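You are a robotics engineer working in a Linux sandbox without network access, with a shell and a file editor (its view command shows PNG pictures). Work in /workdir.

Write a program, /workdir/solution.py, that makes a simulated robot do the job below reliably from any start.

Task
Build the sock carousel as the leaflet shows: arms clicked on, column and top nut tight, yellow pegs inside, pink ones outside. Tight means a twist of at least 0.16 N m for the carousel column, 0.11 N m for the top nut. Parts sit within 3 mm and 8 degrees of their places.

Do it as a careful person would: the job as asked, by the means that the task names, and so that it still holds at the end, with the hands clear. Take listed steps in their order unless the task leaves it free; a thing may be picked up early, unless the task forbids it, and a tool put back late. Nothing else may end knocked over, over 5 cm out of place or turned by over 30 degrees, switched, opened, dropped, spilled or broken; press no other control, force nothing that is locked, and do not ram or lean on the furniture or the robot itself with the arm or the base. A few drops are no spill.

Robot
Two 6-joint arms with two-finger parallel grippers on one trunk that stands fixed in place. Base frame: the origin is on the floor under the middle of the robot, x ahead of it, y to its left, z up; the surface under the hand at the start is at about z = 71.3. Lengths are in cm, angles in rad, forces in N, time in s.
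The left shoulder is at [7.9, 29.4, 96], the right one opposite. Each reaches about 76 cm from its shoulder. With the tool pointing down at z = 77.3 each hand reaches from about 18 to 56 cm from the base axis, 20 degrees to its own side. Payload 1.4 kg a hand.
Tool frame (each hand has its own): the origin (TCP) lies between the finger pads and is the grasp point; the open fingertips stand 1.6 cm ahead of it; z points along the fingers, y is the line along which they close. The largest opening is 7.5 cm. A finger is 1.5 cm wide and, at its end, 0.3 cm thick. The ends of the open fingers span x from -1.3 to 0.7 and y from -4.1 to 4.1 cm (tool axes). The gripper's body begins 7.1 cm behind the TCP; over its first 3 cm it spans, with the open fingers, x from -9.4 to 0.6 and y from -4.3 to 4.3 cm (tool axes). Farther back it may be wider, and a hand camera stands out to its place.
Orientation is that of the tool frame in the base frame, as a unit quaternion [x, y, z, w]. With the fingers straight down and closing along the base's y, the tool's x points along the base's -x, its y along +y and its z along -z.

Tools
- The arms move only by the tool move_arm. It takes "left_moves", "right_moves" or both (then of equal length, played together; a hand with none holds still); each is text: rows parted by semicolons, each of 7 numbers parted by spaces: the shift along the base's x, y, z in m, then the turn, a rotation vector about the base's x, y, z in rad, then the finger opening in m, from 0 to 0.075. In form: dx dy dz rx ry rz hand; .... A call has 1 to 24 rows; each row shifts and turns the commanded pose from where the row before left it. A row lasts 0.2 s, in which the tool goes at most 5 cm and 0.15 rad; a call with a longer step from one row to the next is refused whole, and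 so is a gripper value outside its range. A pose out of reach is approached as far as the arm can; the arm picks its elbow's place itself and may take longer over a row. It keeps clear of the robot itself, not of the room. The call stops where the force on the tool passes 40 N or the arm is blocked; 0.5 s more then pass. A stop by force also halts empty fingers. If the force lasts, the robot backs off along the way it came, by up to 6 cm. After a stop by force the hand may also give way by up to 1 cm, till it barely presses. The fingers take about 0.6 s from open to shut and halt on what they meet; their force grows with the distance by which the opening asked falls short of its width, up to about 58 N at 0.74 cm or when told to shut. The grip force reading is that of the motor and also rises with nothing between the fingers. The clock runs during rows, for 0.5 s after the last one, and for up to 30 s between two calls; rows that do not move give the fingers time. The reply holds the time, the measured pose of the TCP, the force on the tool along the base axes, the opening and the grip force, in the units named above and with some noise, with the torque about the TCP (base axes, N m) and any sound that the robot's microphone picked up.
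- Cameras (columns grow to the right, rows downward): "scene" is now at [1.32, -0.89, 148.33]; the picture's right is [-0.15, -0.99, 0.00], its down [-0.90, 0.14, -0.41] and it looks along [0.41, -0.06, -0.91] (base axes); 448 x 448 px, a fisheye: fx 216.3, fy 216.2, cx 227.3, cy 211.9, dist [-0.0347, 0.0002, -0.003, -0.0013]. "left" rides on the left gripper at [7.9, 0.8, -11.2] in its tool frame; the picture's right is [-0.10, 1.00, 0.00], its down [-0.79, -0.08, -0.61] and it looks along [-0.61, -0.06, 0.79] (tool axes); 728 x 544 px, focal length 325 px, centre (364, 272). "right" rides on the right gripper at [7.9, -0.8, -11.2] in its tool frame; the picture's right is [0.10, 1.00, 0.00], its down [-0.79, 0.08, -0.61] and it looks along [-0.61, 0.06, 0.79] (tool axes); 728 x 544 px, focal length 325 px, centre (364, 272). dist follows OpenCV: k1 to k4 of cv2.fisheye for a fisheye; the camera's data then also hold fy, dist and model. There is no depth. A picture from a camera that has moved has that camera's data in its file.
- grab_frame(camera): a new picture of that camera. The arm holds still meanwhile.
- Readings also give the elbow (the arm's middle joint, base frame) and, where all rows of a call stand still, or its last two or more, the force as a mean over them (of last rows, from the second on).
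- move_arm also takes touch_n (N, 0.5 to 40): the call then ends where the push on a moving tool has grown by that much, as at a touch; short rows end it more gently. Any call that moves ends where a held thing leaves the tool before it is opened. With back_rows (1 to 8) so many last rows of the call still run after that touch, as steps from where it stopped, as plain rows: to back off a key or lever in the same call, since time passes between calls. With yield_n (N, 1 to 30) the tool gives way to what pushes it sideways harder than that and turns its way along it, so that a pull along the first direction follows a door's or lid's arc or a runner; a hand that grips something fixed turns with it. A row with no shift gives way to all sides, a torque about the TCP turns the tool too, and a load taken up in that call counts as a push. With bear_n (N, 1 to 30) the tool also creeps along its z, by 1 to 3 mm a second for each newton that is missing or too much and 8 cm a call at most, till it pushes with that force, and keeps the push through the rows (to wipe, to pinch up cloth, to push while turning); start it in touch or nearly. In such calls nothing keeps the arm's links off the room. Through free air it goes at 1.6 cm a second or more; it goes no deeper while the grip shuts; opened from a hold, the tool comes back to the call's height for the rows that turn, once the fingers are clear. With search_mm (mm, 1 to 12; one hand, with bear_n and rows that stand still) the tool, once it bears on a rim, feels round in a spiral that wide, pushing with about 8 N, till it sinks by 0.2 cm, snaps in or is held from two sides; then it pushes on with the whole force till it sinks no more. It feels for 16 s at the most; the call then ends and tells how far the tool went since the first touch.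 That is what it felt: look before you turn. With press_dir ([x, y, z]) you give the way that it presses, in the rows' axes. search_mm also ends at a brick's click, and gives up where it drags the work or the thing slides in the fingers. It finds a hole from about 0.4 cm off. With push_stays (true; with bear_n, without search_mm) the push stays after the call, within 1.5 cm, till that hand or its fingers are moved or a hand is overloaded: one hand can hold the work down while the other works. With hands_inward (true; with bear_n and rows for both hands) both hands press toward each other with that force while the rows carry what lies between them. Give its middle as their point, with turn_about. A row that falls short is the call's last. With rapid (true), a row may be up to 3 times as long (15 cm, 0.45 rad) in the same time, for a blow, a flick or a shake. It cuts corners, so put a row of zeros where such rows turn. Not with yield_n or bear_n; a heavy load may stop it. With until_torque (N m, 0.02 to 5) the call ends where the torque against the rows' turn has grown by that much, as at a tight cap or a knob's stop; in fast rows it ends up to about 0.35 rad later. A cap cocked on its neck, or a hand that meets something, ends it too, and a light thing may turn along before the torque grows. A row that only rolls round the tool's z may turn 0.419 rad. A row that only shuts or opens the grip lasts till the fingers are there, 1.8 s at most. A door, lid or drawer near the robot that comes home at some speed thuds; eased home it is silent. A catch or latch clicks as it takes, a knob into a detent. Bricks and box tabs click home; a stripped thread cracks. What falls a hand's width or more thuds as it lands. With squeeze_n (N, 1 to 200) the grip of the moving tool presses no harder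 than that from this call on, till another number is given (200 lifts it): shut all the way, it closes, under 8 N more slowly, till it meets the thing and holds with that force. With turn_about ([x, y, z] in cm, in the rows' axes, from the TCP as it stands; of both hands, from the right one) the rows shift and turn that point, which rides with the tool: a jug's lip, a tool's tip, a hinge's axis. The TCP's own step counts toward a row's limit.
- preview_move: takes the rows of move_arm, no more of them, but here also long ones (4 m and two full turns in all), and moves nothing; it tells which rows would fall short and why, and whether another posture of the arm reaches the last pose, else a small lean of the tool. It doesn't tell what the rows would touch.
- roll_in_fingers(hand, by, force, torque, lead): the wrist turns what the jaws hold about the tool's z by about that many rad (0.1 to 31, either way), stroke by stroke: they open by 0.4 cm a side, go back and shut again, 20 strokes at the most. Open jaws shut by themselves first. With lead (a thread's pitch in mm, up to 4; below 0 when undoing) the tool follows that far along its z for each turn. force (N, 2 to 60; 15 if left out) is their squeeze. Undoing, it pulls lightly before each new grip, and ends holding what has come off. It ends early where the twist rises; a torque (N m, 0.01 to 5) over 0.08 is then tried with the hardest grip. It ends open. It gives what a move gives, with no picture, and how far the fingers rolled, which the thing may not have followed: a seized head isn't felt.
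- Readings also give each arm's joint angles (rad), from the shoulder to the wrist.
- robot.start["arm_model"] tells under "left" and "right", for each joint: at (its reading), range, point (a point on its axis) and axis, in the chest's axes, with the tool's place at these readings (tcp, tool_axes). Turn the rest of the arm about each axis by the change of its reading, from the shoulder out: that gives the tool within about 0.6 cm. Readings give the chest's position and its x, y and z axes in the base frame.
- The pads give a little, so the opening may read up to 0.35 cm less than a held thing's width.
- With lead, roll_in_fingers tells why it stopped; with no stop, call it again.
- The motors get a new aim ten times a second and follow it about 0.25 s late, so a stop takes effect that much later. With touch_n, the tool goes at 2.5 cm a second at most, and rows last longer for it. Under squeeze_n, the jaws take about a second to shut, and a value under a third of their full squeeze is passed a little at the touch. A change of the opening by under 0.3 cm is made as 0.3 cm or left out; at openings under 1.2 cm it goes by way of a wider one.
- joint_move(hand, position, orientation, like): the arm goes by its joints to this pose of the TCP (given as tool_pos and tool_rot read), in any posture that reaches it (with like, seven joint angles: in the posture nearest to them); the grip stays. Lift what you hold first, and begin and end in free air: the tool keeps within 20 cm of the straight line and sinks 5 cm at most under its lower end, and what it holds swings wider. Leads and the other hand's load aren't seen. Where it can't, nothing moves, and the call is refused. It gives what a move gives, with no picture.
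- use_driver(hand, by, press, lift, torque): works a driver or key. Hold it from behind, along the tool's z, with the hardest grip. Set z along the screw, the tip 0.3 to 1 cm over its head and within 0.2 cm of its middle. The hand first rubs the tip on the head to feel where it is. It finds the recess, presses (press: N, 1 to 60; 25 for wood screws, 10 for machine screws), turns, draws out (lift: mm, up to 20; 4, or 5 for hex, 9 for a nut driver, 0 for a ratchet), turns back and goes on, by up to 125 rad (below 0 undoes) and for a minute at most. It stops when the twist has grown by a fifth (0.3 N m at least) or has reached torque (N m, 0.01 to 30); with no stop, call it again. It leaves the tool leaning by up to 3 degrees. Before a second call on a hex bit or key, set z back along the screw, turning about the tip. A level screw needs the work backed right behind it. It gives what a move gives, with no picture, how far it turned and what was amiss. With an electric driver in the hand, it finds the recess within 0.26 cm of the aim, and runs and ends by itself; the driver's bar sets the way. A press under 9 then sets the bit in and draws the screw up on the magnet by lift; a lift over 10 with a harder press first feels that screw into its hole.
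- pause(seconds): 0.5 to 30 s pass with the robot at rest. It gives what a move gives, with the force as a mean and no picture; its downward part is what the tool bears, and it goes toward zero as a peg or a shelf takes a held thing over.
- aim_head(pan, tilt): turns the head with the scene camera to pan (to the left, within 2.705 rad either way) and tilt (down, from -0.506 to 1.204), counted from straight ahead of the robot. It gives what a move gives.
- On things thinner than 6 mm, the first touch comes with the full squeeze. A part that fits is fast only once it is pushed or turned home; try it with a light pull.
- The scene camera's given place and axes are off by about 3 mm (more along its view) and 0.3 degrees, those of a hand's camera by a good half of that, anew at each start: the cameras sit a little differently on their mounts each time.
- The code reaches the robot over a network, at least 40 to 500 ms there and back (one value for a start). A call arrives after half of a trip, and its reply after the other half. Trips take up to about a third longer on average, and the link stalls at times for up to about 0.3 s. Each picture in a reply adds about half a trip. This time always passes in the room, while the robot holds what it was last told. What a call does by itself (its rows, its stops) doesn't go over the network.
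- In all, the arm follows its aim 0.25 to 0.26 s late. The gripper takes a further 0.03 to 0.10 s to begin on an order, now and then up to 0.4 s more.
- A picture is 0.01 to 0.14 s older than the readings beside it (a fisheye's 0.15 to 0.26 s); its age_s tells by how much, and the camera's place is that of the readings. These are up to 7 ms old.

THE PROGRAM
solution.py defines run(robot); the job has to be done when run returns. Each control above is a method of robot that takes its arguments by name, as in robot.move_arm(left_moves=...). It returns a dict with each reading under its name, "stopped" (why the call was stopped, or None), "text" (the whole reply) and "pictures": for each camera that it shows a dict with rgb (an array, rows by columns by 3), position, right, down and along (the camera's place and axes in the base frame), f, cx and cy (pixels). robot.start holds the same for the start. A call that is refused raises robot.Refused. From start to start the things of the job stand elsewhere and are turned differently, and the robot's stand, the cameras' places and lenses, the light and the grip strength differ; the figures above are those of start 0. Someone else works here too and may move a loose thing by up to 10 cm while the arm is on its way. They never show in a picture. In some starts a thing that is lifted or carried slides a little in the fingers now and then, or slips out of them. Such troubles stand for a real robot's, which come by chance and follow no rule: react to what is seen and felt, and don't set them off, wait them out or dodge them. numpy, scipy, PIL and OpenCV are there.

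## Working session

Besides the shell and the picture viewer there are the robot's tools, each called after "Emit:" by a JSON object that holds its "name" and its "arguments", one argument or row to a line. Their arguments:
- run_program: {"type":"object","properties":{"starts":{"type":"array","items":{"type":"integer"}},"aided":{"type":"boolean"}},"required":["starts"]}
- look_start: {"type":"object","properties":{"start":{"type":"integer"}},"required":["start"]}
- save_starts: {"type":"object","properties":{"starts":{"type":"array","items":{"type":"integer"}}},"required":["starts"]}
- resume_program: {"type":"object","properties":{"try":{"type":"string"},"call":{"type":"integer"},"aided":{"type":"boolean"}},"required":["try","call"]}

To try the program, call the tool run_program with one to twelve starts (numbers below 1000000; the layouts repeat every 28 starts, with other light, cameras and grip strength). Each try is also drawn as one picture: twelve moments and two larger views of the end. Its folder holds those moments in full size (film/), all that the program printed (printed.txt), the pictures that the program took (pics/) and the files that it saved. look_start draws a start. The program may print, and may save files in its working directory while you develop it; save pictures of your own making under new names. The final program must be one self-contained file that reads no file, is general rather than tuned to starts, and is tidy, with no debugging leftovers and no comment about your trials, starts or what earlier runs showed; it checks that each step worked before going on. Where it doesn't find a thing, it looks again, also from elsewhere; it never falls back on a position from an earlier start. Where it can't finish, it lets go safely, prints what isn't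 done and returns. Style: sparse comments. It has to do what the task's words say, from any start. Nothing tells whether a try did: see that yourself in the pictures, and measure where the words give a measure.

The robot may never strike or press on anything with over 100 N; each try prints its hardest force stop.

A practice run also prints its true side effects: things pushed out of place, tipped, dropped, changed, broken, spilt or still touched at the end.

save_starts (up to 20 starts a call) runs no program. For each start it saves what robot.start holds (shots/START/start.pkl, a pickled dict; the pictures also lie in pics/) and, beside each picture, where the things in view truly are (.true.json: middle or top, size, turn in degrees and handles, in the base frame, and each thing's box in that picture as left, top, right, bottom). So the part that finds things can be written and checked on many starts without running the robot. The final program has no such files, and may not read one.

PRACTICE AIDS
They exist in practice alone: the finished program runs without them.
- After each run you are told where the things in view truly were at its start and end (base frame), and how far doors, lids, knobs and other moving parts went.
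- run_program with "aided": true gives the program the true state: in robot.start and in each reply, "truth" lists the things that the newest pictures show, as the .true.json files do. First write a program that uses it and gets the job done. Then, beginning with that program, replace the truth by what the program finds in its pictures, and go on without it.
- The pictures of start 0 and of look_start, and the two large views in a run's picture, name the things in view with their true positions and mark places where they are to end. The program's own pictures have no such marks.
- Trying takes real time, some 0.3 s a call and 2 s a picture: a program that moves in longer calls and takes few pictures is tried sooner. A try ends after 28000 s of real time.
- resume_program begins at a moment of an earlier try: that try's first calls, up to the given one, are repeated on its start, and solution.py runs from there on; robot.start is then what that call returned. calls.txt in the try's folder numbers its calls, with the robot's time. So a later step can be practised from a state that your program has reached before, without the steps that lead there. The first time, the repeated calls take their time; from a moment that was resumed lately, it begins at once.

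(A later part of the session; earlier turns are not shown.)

```bash
cd /workdir && sed -n 565,700p runs/092_start134/trace.txt | cut -c1-215
```

```text
   [822] met 0.93/100 0.96/169 0.96/55 dz -0.11 spun [-0.01  0.04 -0.04] [  0.2  -0.1 133.1] [(132.0, 0)]  ERR pink lean 30 along -0.16 prior -0.19 lat 0.10
[822]    miss [ 8.31 19.55 -5.57  0.56  0.08 -0.08]
[824]    held 0.92 56.82 [ 2.46 -0.1   5.37]
[824]    arm 0.98 62.00 [-0.02  0.02  0.03 -0.    0.    0.  ]
   [824] met 0.92/82 0.95/190 0.98/62 dz -0.06 spun [-0.04  0.03 -0.03] [ -0.   -0.1 132.5] [(132.0, 0)]  ERR pink lean 30 along -0.22 prior -0.25 lat 0.13
[824]    miss [ 3.81  6.09 -1.82 -0.07 -0.32 -0.11]
[829]    held 0.98 56.67 [ 2.44 -0.08  5.39]
[829]    arm 0.92 69.00 [-0.02  0.01  0.02 -0.01  0.01  0.  ]
   [829] met 0.90/105 0.92/188 0.92/69 dz -0.01 spun [-0.04  0.05 -0.02] [ -0.1  -0.1 132.7] [(132.0, 0)]  ERR pink lean 30 along -0.20 prior -0.24 lat 0.04
[829]    miss [-0.64  1.46 -0.29 -0.05  0.04 -0.05]
[834]    held 0.93 56.67 [ 2.43 -0.08  5.39]
[834]    arm 0.92 62.00 [-0.    0.01  0.03 -0.   -0.    0.  ]
   [834] met 0.88/89 0.94/187 0.92/62 dz -0.04 spun [-0.05  0.03 -0.02] [ -0.2  -0.1 132.8] [(132.0, 0)]  ERR pink lean 30 along -0.19 prior -0.22 lat 0.12
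[834]    miss [ 0.36  0.02  0.12  0.25 -0.09 -0.51]
[835] dip 0.54 [-3.  -0.2  3.5] [([31.2, 23.0, 85.5], 134.0, 4, 82.8), ([28.8, 25.8, 89.0], 134.0, 4, 86.2)]
[836]    arm 0.83 54.00 [-0.01  0.02  0.02 -0.   -0.    0.  ]
   [836] met 0.90/86 0.92/169 0.83/54 dz -0.09 spun [-0.04  0.05 -0.  ] [ -1.4   0.5 132.9] [(132.0, 1)]  ERR pink lean 30 along -0.14 prior -0.17 lat 0.09
[836] sunk 0.32 [-0.02  0.03  0.03] [-0.21  0.13 -0.32]
[837] press 6 2.79 [-0.7  0.4 10.4] [([28.7, 25.8, 88.2], 133.0, 2, 85.5)] [([35.2, 18.7, 82.1], -146.0, 0, 76.2)]
[838] press 6 1.78 [-2.1  1.1 12.9] [([28.7, 25.8, 87.2], 133.0, 1, 84.5)] [([35.2, 18.7, 82.1], -146.0, 0, 76.2)]
[839] press 6 0.82 [-2.3  0.7 11. ] [([28.8, 25.8, 86.2], 133.0, 1, 83.5)] [([35.2, 18.7, 82.1], -146.0, 0, 76.2)]
[840] press 6 0.02 [-3.4  1.9 12.1] [([28.8, 25.8, 85.4], 133.0, 1, 82.7)] [([35.2, 18.7, 82.1], -146.0, 0, 76.2)]
[841] press 6 -0.27 [-4.4  4.8 21.3] [([28.8, 25.8, 85.3], 133.0, 2, 82.6)] [([35.2, 18.7, 82.1], -146.0, 0, 76.2)]
[842] press 6 -0.28 [-4.   4.4 19.8] [([28.8, 25.8, 85.3], 133.0, 2, 82.6)] [([35.2, 18.7, 82.1], -146.0, 0, 76.2)]
[843] seated [-1.9  0.3  4.2] [([28.9, 25.9, 85.4], 133.0, 2, 82.7)]
   [847] met 0.91/112 0.78/282 dz -0.06 spun [-0.03  0.05 -0.03] [  0.1  -0.1 131.7] [(131.0, 0)] 
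[847]    arm 0.95 40.00 [ 0.68 -0.73  0.01 -0.   -0.    0.01]
[847] inspect pink peg 0 1.86 met 0.46 46.60 colour 0.27 0.80
   [849] met 0.82/199 0.66/246 dz -0.07 spun [ 0.    0.03 -0.02] [  0.1   0.1 131.8] [(131.0, 0)] 
[849]    arm 0.97 33.00 [ 0.22 -0.25 -0.   -0.   -0.   -0.  ]
[849] inspect pink peg 0 3.75 met 0.42 71.87 colour 0.16 1.00
[849] TROUBLE the pink peg has not stayed in its place 
[850] move pink peg 2.45 right [0.52] [0.44] [1.38] 1 [ 61.45 -26.96  76.65]
[854] confirm pink peg 0.94 55.96 1.00 1.00 [-0.05 -0.07  0.07  0.    0.    0.02] [-0.03  0.02  0.03]
[854] opening 1.90
[856] confirm pink peg 0.93 66.91 1.00 1.00 [-0.01  0.01  0.03  0.   -0.   -0.02] [-0.04  0.02  0.03]
[857] pick miss [ 0.13  0.04  0.06 -0.   -0.   -0.  ]
[862]    held 0.95 59.89 [2.57 0.08 5.36]
[862]    arm 0.98 61.00 [-0.01 -0.03  0.03  0.    0.   -0.01]
   [862] met 0.87/101 0.87/160 0.98/61 dz -0.03 spun [-0.01 -0.06  0.01] [ -0.4   0.2 131.1] [(131.0, 0)]  ERR pink lean 30 along -0.13 prior -0.14 lat 0.04
[862]    miss [ -0.2  -14.91  -3.43  -0.47  -0.03  -0.28]
[865]    held 0.95 60.75 [2.55 0.06 5.36]
[865]    arm 0.95 64.00 [-0.02 -0.02  0.02  0.    0.   -0.  ]
   [865] met 0.90/83 0.86/172 0.95/64 dz -0.01 spun [ 0.   -0.05  0.02] [ -0.4   0.3 131.1] [(131.0, 0)]  ERR pink lean 30 along -0.21 prior -0.22 lat 0.09
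[865]    miss [ 1.32  5.15 -0.83  0.3  -0.07 -0.17]
[870]    held 0.93 59.75 [2.54 0.05 5.36]
[870]    arm 0.94 67.00 [-0.02 -0.02  0.03  0.    0.   -0.  ]
   [870] met 0.96/80 0.88/183 0.94/67 dz -0.05 spun [-0.01 -0.08  0.03] [ -0.5   0.2 131. ] [(131.0, 0)]  ERR pink lean 30 along -0.18 prior -0.18 lat 0.10
[870]    miss [-0.87 -0.57 -0.39  0.1   0.12  0.02]
[871] dip 0.66 [-2.  -3.7  2.8] [([30.7, 14.8, 85.5], -139.0, 1, 82.8), ([28.0, 12.5, 88.9], -140.0, 2, 86.2)]
[872]    arm 0.98 57.00 [-0.03 -0.03  0.04  0.    0.   -0.  ]
   [872] met 0.95/71 0.88/164 0.98/57 dz -0.08 spun [-0.02 -0.04  0.04] [ -1.1  -0.9 131.2] [(131.0, 1)]  ERR pink lean 30 along -0.21 prior -0.21 lat 0.02
[872] sunk 0.46 [-0.03 -0.03  0.03] [-0.07 -0.07 -0.46]
[873] press 6 3.25 [-1.2  1.2 10.2] [([27.9, 12.4, 88.8], -139.0, 1, 86.1)] [([35.2, 18.7, 82.1], -146.0, 0, 76.2)]
[874] press 6 2.59 [-1.9 -1.  11. ] [([27.9, 12.4, 88.1], -139.0, 1, 85.5)] [([35.2, 18.7, 82.1], -146.0, 0, 76.2)]
[875] press 6 2.00 [-2.3 -1.1 10.2] [([27.9, 12.4, 87.5], -140.0, 1, 84.9)] [([35.2, 18.7, 82.1], -146.0, 0, 76.2)]
[876] press 6 1.31 [-2.  -1.8 10.7] [([27.9, 12.5, 86.9], -140.0, 1, 84.2)] [([35.2, 18.7, 82.1], -146.0, 0, 76.2)]
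[877] press 6 0.64 [-1.7 -0.7 11. ] [([27.9, 12.5, 86.1], -140.0, 1, 83.5)] [([35.2, 18.7, 82.1], -146.0, 0, 76.2)]
[878] press 6 0.02 [-1.8 -1.4 10.6] [([27.9, 12.5, 85.6], -140.0, 1, 82.9)] [([35.2, 18.7, 82.1], -146.0, 0, 76.2)]
[879] press 6 -0.18 [-4.3 -2.4 12.9] [([27.9, 12.5, 85.4], -140.0, 1, 82.7)] [([35.2, 18.7, 82.1], -146.0, 0, 76.2)]
[880] seated [-3.  -0.9  1.4] [([27.9, 12.5, 85.4], -140.0, 1, 82.8)]
   [884] met 0.94/110 0.67/294 dz -0.02 spun [-0.02 -0.01  0.  ] [ -0.2   0.7 131. ] [(131.0, 0)] 
[884]    arm 0.94 35.00 [ 0.64  0.53  0.01  0.   -0.   -0.01]
[884] inspect pink peg 1 0.20 met 0.54 38.64 colour 0.84 0.58
[884] unseen 0
== state 884 t=1537 cpu=121 [('pink peg', 1)]
[884] spin 1.57
   [889] met 0.85/100 0.84/120 dz -0.04 spun [ 0.04  0.01 -0.05] [  0.2   0.1 131.7] [(131.0, 0)] 
   [894] met 0.79/96 0.71/123 dz -0.02 spun [-0.02 -0.07  0.04] [   0.1   -0.6 -142.9] [(-143.0, 0)] 
[894] move pink peg 2.62 right [0.7] [1.05] [1.38] 0 [ 68.87 -22.75  76.66]
[898] confirm pink peg 0.95 59.40 0.99 1.00 [-0.29 -0.13  0.11  0.    0.   -0.01] [-0.02  0.    0.01]
[898] opening 1.90
[900] confirm pink peg 0.96 70.19 0.99 1.00 [ 0.09  0.09 -0.08 -0.    0.   -0.02] [ 0.14 -0.   -0.08]
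[904] pick miss [ 0.13 -0.02  0.41  0.   -0.01 -0.  ]
[909]    held 0.90 56.61 [2.88 0.   4.65]
[909]    arm 0.74 65.00 [-0.23 -0.18 -0.04 -0.    0.   -0.  ]
   [909] met 0.89/107 0.84/163 0.74/65 dz -0.10 spun [-0.02 -0.03 -0.04] [  -0.4    0.1 -142.7] [(-143.0, 1)]  ERR pink lean 40 along -0.10 prior -0.10 lat 0.01
[909]    miss [ 1.02 -9.75 -2.66  0.05 -0.08  0.17]
[916]    held 0.91 56.77 [2.94 0.01 4.59]
[916]    arm 0.72 67.00 [-0.22 -0.18  0.01  0.   -0.    0.  ]
   [916] met 0.87/114 0.84/167 0.72/67 dz -0.17 spun [-0.   -0.03 -0.03] [  -0.2    0.1 -141.8] [(-142.0, 1)]  ERR pink lean 40 along -0.01 prior 0.03 lat 0.04
[916]    miss [-1.61 -7.35 -2.55 -0.24 -0.03  0.06]
[923]    held 0.91 56.77 [2.93 0.   4.59]
[923]    arm 0.82 66.00 [ 0.07 -0.05 -0.02 -0.    0.    0.02]
   [923] met 0.86/105 0.75/170 0.82/66 dz -0.13 spun [ 0.01 -0.04 -0.  ] [   0.8   -0.2 -141.3] [(-141.0, 1)]  ERR pink lean 40 along -0.26 prior -0.22 lat 0.13
[923]    miss [-1.2  -6.56 -2.75 -0.02  0.34  0.18]
[930]    held 0.95 56.77 [2.92 0.01 4.61]
[930]    arm 0.72 67.00 [-0.    0.   -0.02 -0.    0.    0.  ]
   [930] met 0.90/115 0.87/169 0.72/67 dz -0.15 spun [ 0.07  0.02 -0.03] [   0.7    0.2 -141.2] [(-142.0, 1)]  ERR pink lean 40 along -0.26 prior -0.23 lat 0.12
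[930]    miss [-1.78 -6.17 -2.85 -0.03  0.41 -0.19]
[937]    held 0.93 56.77 [2.92 0.01 4.59]
[937]    arm 0.85 68.00 [ 0.02  0.02  0.02  0.   -0.01 -0.  ]
   [937] met 0.85/100 0.89/170 0.85/68 dz -0.15 spun [ 0.05  0.02 -0.01] [   1.3    0.5 -140.2] [(-141.0, 1)]  ERR pink lean 40 along -0.23 prior -0.19 lat 0.07
[937]    miss [-2.2  -5.19 -3.04 -0.11  0.14  0.18]
[943] TROUBLE the pink peg does not come in line 
[947]    held 0.97 55.60 [2.79 0.   4.71]
[951]    land 0.40 0.22 [ 0.1 -0.4  1.8]
[952]    land 0.10 0.07 [-2.5 -1.6  2.8]
[953]    land -0.20 0.01 [ 0.1 -0.2  5.4]
[954] set down [([41.9, -9.1, 76.7], -150.0, 0, 74.0)]
[963] search pink peg 1 2
[967] search pink peg 1 2
[969] search pink peg 1 2
[974] search pink peg 1 2
[979] search pink peg 2 2
[979] move pink peg 2.12 right [0.35] [0.1] [1.38] 0 [42.34 -8.85 76.65]
[983] confirm pink peg 0.96 50.33 1.00 1.00 [ 0.   -0.15  0.05 -0.    0.    0.  ] [-0.01 -0.    0.01]
[983] opening 1.90
[987] confirm pink peg 0.94 61.00 0.99 1.00 [-0.09  0.2  -0.02 -0.   -0.   -0.01] [ 0.02  0.01 -0.02]
[989] pick miss [-0.03  0.03  0.19  0.   -0.    0.  ]
[994]    held 0.94 52.86 [1.63 0.03 5.51]
[994]    arm 0.82 49.00 [-0.49 -0.31 -0.01  0.01  0.    0.01]
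   [994] met 0.88/70 0.86/132 0.82/49 dz -0.05 spun [-0.02  0.04 -0.04] [  -0.1    0.1 -145.3] [(-146.0, 0)]  ERR pink lean 20 along 0.19 prior 0.28 lat 0.48
[994]    miss [-0.59 25.22 -4.09  0.16 -0.28 -1.36]
[997]    held 0.79 52.87 [1.84 0.01 5.46]
[997]    arm 0.83 61.00 [-0.56 -0.36  0.02  0.    0.01  0.01]
   [997] met 0.87/93 0.92/137 0.83/61 dz -0.01 spun [-0.03  0.04 -0.03] [   1.3    0.4 -146.1] [(-147.0, 1)]  ERR pink lean 20 along 0.15 prior 0.28 lat 0.42
[997]    miss [ 1.4  10.16 -2.87  0.05 -0.9  -0.23]
[1004]    held 0.87 52.87 [ 1.77 -0.01  5.45]
[1004]    arm 0.78 43.00 [-0.12  0.17  0.01  0.    0.   -0.01]
   [1004] met 0.90/98 0.76/131 0.78/43 dz -0.07 spun [ 0.02  0.04 -0.07] [   0.6    1.3 -147.1] [(-149.0, 1)]  ERR pink lean 20 along -0.22 prior -0.07 lat 0.16
[1004]    miss [ 4.37  7.69 -2.91  0.2   0.39 -0.58]
[1011]    held 0.92 52.87 [ 1.77 -0.01  5.45]
[1011]    arm 0.77 55.00 [-0.82 -0.04  0.    0.   -0.   -0.02]
   [1011] met 0.91/79 0.66/131 0.77/55 dz -0.10 spun [ 0.04 -0.05 -0.06] [   0.3    1.9 -147.7] [(-151.0, 1)]  ERR pink lean 20 along 0.28 prior 0.43 lat 0.42
[1011]    miss [-1.28  7.29 -2.91  0.19 -0.06 -0.37]
[1018]    held 0.92 52.87 [ 1.77 -0.01  5.45]
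[1018]    arm 0.78 38.00 [-0.15  0.85  0.04 -0.    0.   -0.02]
   [1018] met 0.92/80 0.59/142 0.78/38 dz -0.12 spun [ 0.06 -0.1  -0.03] [   0.1    3.8 -148. ] [(-153.0, 1)]  ERR pink lean 20 along -0.37 prior -0.23 lat 0.37
[1018]    miss [ 4.99  6.87 -2.93  0.38  0.25 -0.55]
[1024] TROUBLE the pink peg does not come in line 
[1028]    held 0.98 52.86 [1.62 0.01 5.53]
[1032]    land 0.23 0.01 [ 0.3 -0.7  4.8]
[1033]    land -0.07 0.01 [-0.9 -0.1  5.9]
[1034] set down [([42.0, -9.1, 76.7], -150.0, 0, 74.0)]
[1043] search pink peg 1 2
```

```bash
cd /workdir && python3 dev/film.py 92.134 "[847,849,884,909]" 2 1.0; ls runs/092_start134/state_* | tr '\n' ' '; cat dev/xlib.py; ls dev/*.py | tr '\n' ' '
```

```text
[6, 7, 9, 11, 13, 15, 17, 19, 21, 23, 28, 30, 32, 35, 37, 39, 41, 43, 48, 51, 55, 57, 68, 70, 73, 78, 80, 89, 91, 94, 98, 100, 111, 113, 114, 118, 121, 126, 128, 138, 142, 144, 148, 151, 162, 164, 168, 172, 174, 181, 185, 187, 195, 197, 231, 261, 263, 267, 271, 273, 275, 281, 283, 298, 300, 302, 306, 308, 310, 313, 316, 318, 322, 326, 328, 330, 331, 333, 335, 339, 343, 346, 348, 351, 354, 356, 360, 364, 366, 367, 369, 374, 379, 383, 384, 386, 388, 389, 391, 393, 395, 399, 402, 404, 407, 409, 412, 416, 420, 423, 425, 429, 432, 442, 447, 449, 453, 455, 459, 464, 466, 469, 472, 475, 479, 483, 488, 491, 495, 497, 508, 513, 515, 519, 521, 524, 527, 529, 535, 537, 597, 620, 622, 624, 628, 630, 633, 636, 640, 642, 652, 656, 658, 662, 665, 667, 671, 673, 683, 689, 694, 698, 700, 704, 706, 708, 712, 714, 725, 731, 735, 739, 742, 744, 750, 755, 760, 766, 776, 778, 780, 784, 786, 789, 792, 795, 797, 809, 811, 815, 820, 822, 824, 829, 834, 836, 847, 849, 850, 854, 856, 860, 862, 865, 870, 872, 884, 889, 894, 898, 900, 907, 909, 916, 923, 930, 937, 944, 947, 958, 960, 963, 967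, 969, 974, 979, 983, 987, 992, 994, 997, 1004, 1011, 1018, 1025, 1028, 1038, 1040, 1043, 1047, 1051, 1055, 1059, 1063, 1068, 1070, 1076, 1080, 1084, 1089, 1091, 1093, 1100, 1107, 1114, 1121, 1124, 1134, 1136, 1139, 1141, 1143, 1146, 1151, 1153, 1160, 1167, 1174, 1181, 1186, 1189, 1199, 1201, 1204, 1209, 1211, 1216, 1220, 1224, 1229, 1231, 1234, 1238, 1240, 1242, 1245, 1250, 1255, 1261, 1263, 1270, 1275, 1282, 1285, 1288, 1291, 1300, 1303, 1306, 1311, 1315, 1317, 1323, 1325, 1329, 1333, 1335, 1338, 1344, 1349, 1351, 1362, 1364, 1365, 1367, 1370, 1375, 1380, 1382, 1384, 1386, 1390, 1394, 1399, 1401, 1405, 1407, 1408, 1410, 1412, 1417]
runs/092_start134/state_111.pkl runs/092_start134/state_1362.pkl runs/092_start134/state_138.pkl runs/092_start134/state_1410.pkl runs/092_start134/state_162.pkl runs/092_start134/state_195.pkl runs/092_start134/state_261.pkl runs/092_start134/state_298.pkl runs/092_start134/state_326.pkl runs/092_start134/state_364.pkl runs/092_start134/state_420.pkl runs/092_start134/state_43.pkl runs/092_start134/state_442.pkl runs/092_start134/state_483.pkl runs/092_start134/state_508.pkl runs/092_start134/state_535.pkl runs/092_start134/state_620.pkl runs/092_start134/state_652.pkl runs/092_start134/state_68.pkl runs/092_start134/state_683.pkl runs/092_start134/state_725.pkl runs/092_start134/state_776.pkl runs/092_start134/state_809.pkl runs/092_start134/state_884.pkl runs/092_start134/state_89.pkl def log(*a):
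    if QUIET: print(*a,file=open('trace.txt','a'))
    else: print(*a)
QUIET=True
def tr(robot,*words): return [(x['centre'],x['yaw'],x['tilt'],x['foot_top_z'][0]) for w in words for x in true_things(robot,w) if 'thumb' not in x['name']]
def near(robot,word,p,r=4): return [(x['centre'],x['yaw'],x['tilt'],x['foot_top_z'][0]) for x in true_things(robot,word) if length(np.array(x['centre'])[:2]-p[:2])<r and x['centre'][2]>p[2]-5]
def trace(*a):
    W=WORK[0]
    log('[%d]'%W.robot.n if W else '',*['%.2f'%x if isinstance(x,float) else x for x in a])
def say(h,tag,word=None):
    r=h.reply; t=r['text']; extra=[l for l in t.split('\n') if not l.startswith(('left','right','time','chest','head'))]
    print('[%d] %s t=%.0f'%(h.robot.n,tag,r['time_s']),h.here[:3,3],'lag',np.round((h.joints-h.aim)*100,1),'w %.2f F'%h.width,h.force,'T',h.torque,'|',' '.join(extra)[:200],near(h.robot,word,h.here[:3,3]) if word else '')
def boot(robot,path):
    import re
    robot=Logged(robot,int(re.findall(r'(\d+)\.pkl',path)[0])); W=load_state(path,robot); WORK[0]=W
    for h in W.hands:
        if not hasattr(h,'gears'): h.gears=np.tanh((h.aim-h.reading)/0.003); h.heard=''
    for v in W.map.views:
        if not hasattr(v,'gears'): v.gears=None if v.lag is None else np.tanh(v.lag/0.003); W.map.old=True
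    if W.map.__dict__.pop('old',0): W.map.adjust()
    W.__dict__.setdefault('tumbled',False); W.__dict__.setdefault('upturned',None); W.doubt=0
    if W.carousel: W.carousel.__dict__.setdefault('lost',False); W.carousel.__dict__.setdefault('missed',set())
    for h in W.hands: h.__dict__.setdefault('failures',[]); h.__dict__.setdefault('last_held',np.full(3,-100.)); h.__dict__.setdefault('usual_leads',np.array([-FRICTION,FRICTION]))
    if W.carousel: W.carousel.__dict__.setdefault('skews',np.zeros(4)); W.carousel.__dict__.setdefault('unchecked',[]); W.carousel.update()
    if hasattr(W.room,'frame'):
        L=pickle.load(open(path.rsplit('/',1)[0]+'/log.pkl','rb')); p=[e['r']['pictures']['scene'] for e in L['log'] if e['kw'].get('camera')=='scene'][0]
        W.room=W.map.room=Room(plan_view(dict(p,rgb=cv2.imdecode(p['rgb'],1)))); W.ground=Heights.ground(W.room,W.hands)
    W.ground=Heights.ground(W.room,W.hands)
    return robot,W
def checkpoint(W,loud=True):
    dump_state(W,'state_%d.pkl'%W.robot.n); log('== state %d t=%.0f cpu=%.0f'%(W.robot.n,max(h.reply['time_s'] for h in W.hands),time.process_time()),[(k.name,i) for k,i in W.carousel.filled][-1:])
def report(W,robot=None):
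    for q in W.map.parts: print('  %-11s'%q.kind.name,q.middle,'%.0f'%(heading(q.frame[:3,0 if q.upright else 2])*57.3),q.upright,q.looks,'%.2f'%q.merit)
def overlay(p,items,box=(164,30,564,400),sc=2):
    x0,y0,x1,y1=box
    im=cv2.resize(np.uint8(p.rgb[y0:y1,x0:x1,::-1]),None,fx=sc,fy=sc,interpolation=cv2.INTER_CUBIC); im=np.uint8(255*(im/255.)**0.7)
    for shape,frame,col in items:
        eye=point(inverse(frame),p.eye); pts,_,_=shape.edges(eye,3*length(eye-shape.middle)/p.focal); pts=carry(frame,pts); pts=pts[p.shows(pts,shape)]
        for u in (p.project(pts)-[x0,y0]+0.5)*sc-0.5: cv2.circle(im,(int(u[0]*16),int(u[1]*16)),12,col,-1,cv2.LINE_AA,4)
    return im
def debug(hand,p,held=None,slot=None):
    W=WORK[0]; n=hand.robot.n; C=W.carousel; b,c=LAST[:2]; arm=LAST[2] if len(LAST)>2 else None
    im=overlay(p,([(hand.load.kind.shape,held,(0,0,255))] if held is not None else [])+[(C.stem,b.frame,(0,255,255))]+([(ARM.shape,arm.frame,(0,255,0))] if arm else [(C.rotor,c.frame,(0,255,0))] if c else []))
    m=' '.join('%.2f/%d'%(x.met,x.count) for x in (b,c,arm) if x)
    cv2.putText(im,'%d %s'%(n,m),(5,25),0,0.8,(255,255,0),2); cv2.imwrite('ov_%04d.jpg'%n,im)
    extra=''
    if held is not None and hand.load.kind is ARM:
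        hub=tr(hand.robot,'hub'); me=sorted(true_things(hand.robot,'carousel arm'),key=lambda x:length(np.array(x['centre'])-held[:3,3]))[:1]
        if hub and me: extra='SKEW seen %.1f true %.0f'%(-gap(slot,held)[5]*57.3,wrap(me[0]['yaw']-hub[0][1],90))
    if held is not None:
        kind=hand.load.kind; mid=point(held,kind.shape.middle); T=hand.robot.truth or []
        ref,word=(point(arm.frame,ARM.shape.middle),'carousel arm') if arm else (point(c.frame,HUB.shape.middle),'hub') if kind is ARM else (point(b.frame,FOOT.shape.middle),'foot')
        near1=lambda w,p:min([np.array(x['centre']) for x in T if w in x['name'] and 'block' not in x['name']]+[np.full(3,999.)],key=lambda q:length(q-p))
        sight=unit(point(held,FITTINGS[kind].lip)-p.eye); true=near1(kind.name.split()[-1],mid)-near1(word,ref); e=mid-ref-true; e0=point(hand.here@hand.load.taken,kind.shape.middle)-ref-true
        extra+=' ERR %s lean %.0f along %.2f prior %.2f lat %.2f'%(kind.name.split()[0],hand.load.move.grip.leans[0]*57.3,e@sight,e0@sight,length(e-e@sight*sight))
    log('   [%d] met'%n,m,'dz %.2f'%(b.frame[2,3]-74),'spun',C.spun[:3,3],np.round(angles(C.spun[:3,:3])*57.3,1),[t[1:3] for t in tr(hand.robot,'hub')],extra)
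WORK=[None]
dev/an1.py dev/armdb.py dev/ba0.py dev/ba1.py dev/base.py dev/brief.py dev/build.py dev/calfit.py dev/calls.py dev/cmp.py dev/colstat.py dev/devrun.py dev/dips.py dev/dips2.py dev/ed.py dev/endpegs.py dev/events.py dev/explore1.py dev/explore2.py dev/explore3.py dev/explore4.py dev/explore5.py dev/explore6.py dev/film.py dev/final.py dev/final071.py dev/final085.py dev/final_main.py dev/fit0.py dev/helddb.py dev/heldstat.py dev/jl.py dev/joints.py dev/kin.py dev/lay.py dev/lib.py dev/lint.py dev/lying.py dev/maperr.py dev/models0.py dev/mounts.py dev/moved.py dev/moves.py dev/near.py dev/notes.py dev/nutdb.py dev/ortho.py dev/ov.py dev/ov0.py dev/ovs.py dev/pegdb.py dev/pics.py dev/plot.py dev/pnp.py dev/rect.py dev/replay.py dev/resurvey.py dev/rotdb.py dev/sheet.py dev/shots.py dev/sim.py dev/slant.py dev/st.py dev/sum.py dev/survey.py dev/t_a.py dev/t_bias.py dev/t_col.py dev/t_foot.py dev/t_held.py dev/t_held2.py dev/t_lie.py dev/t_map.py dev/t_nut.py dev/t_play.py dev/t_play2.py dev/t_room.py dev/t_rot.py dev/t_rot2.py dev/t_yaw.py dev/tight.py dev/truthdb.py dev/txt.py dev/wrap.py dev/x1.py dev/x10.py dev/x2.py dev/x3.py dev/x4.py dev/x5.py dev/x6.py dev/x7.py dev/x8.py dev/x9.py dev/x_drop.py dev/x_proud.py dev/xlib.py dev/zoom.py 
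```

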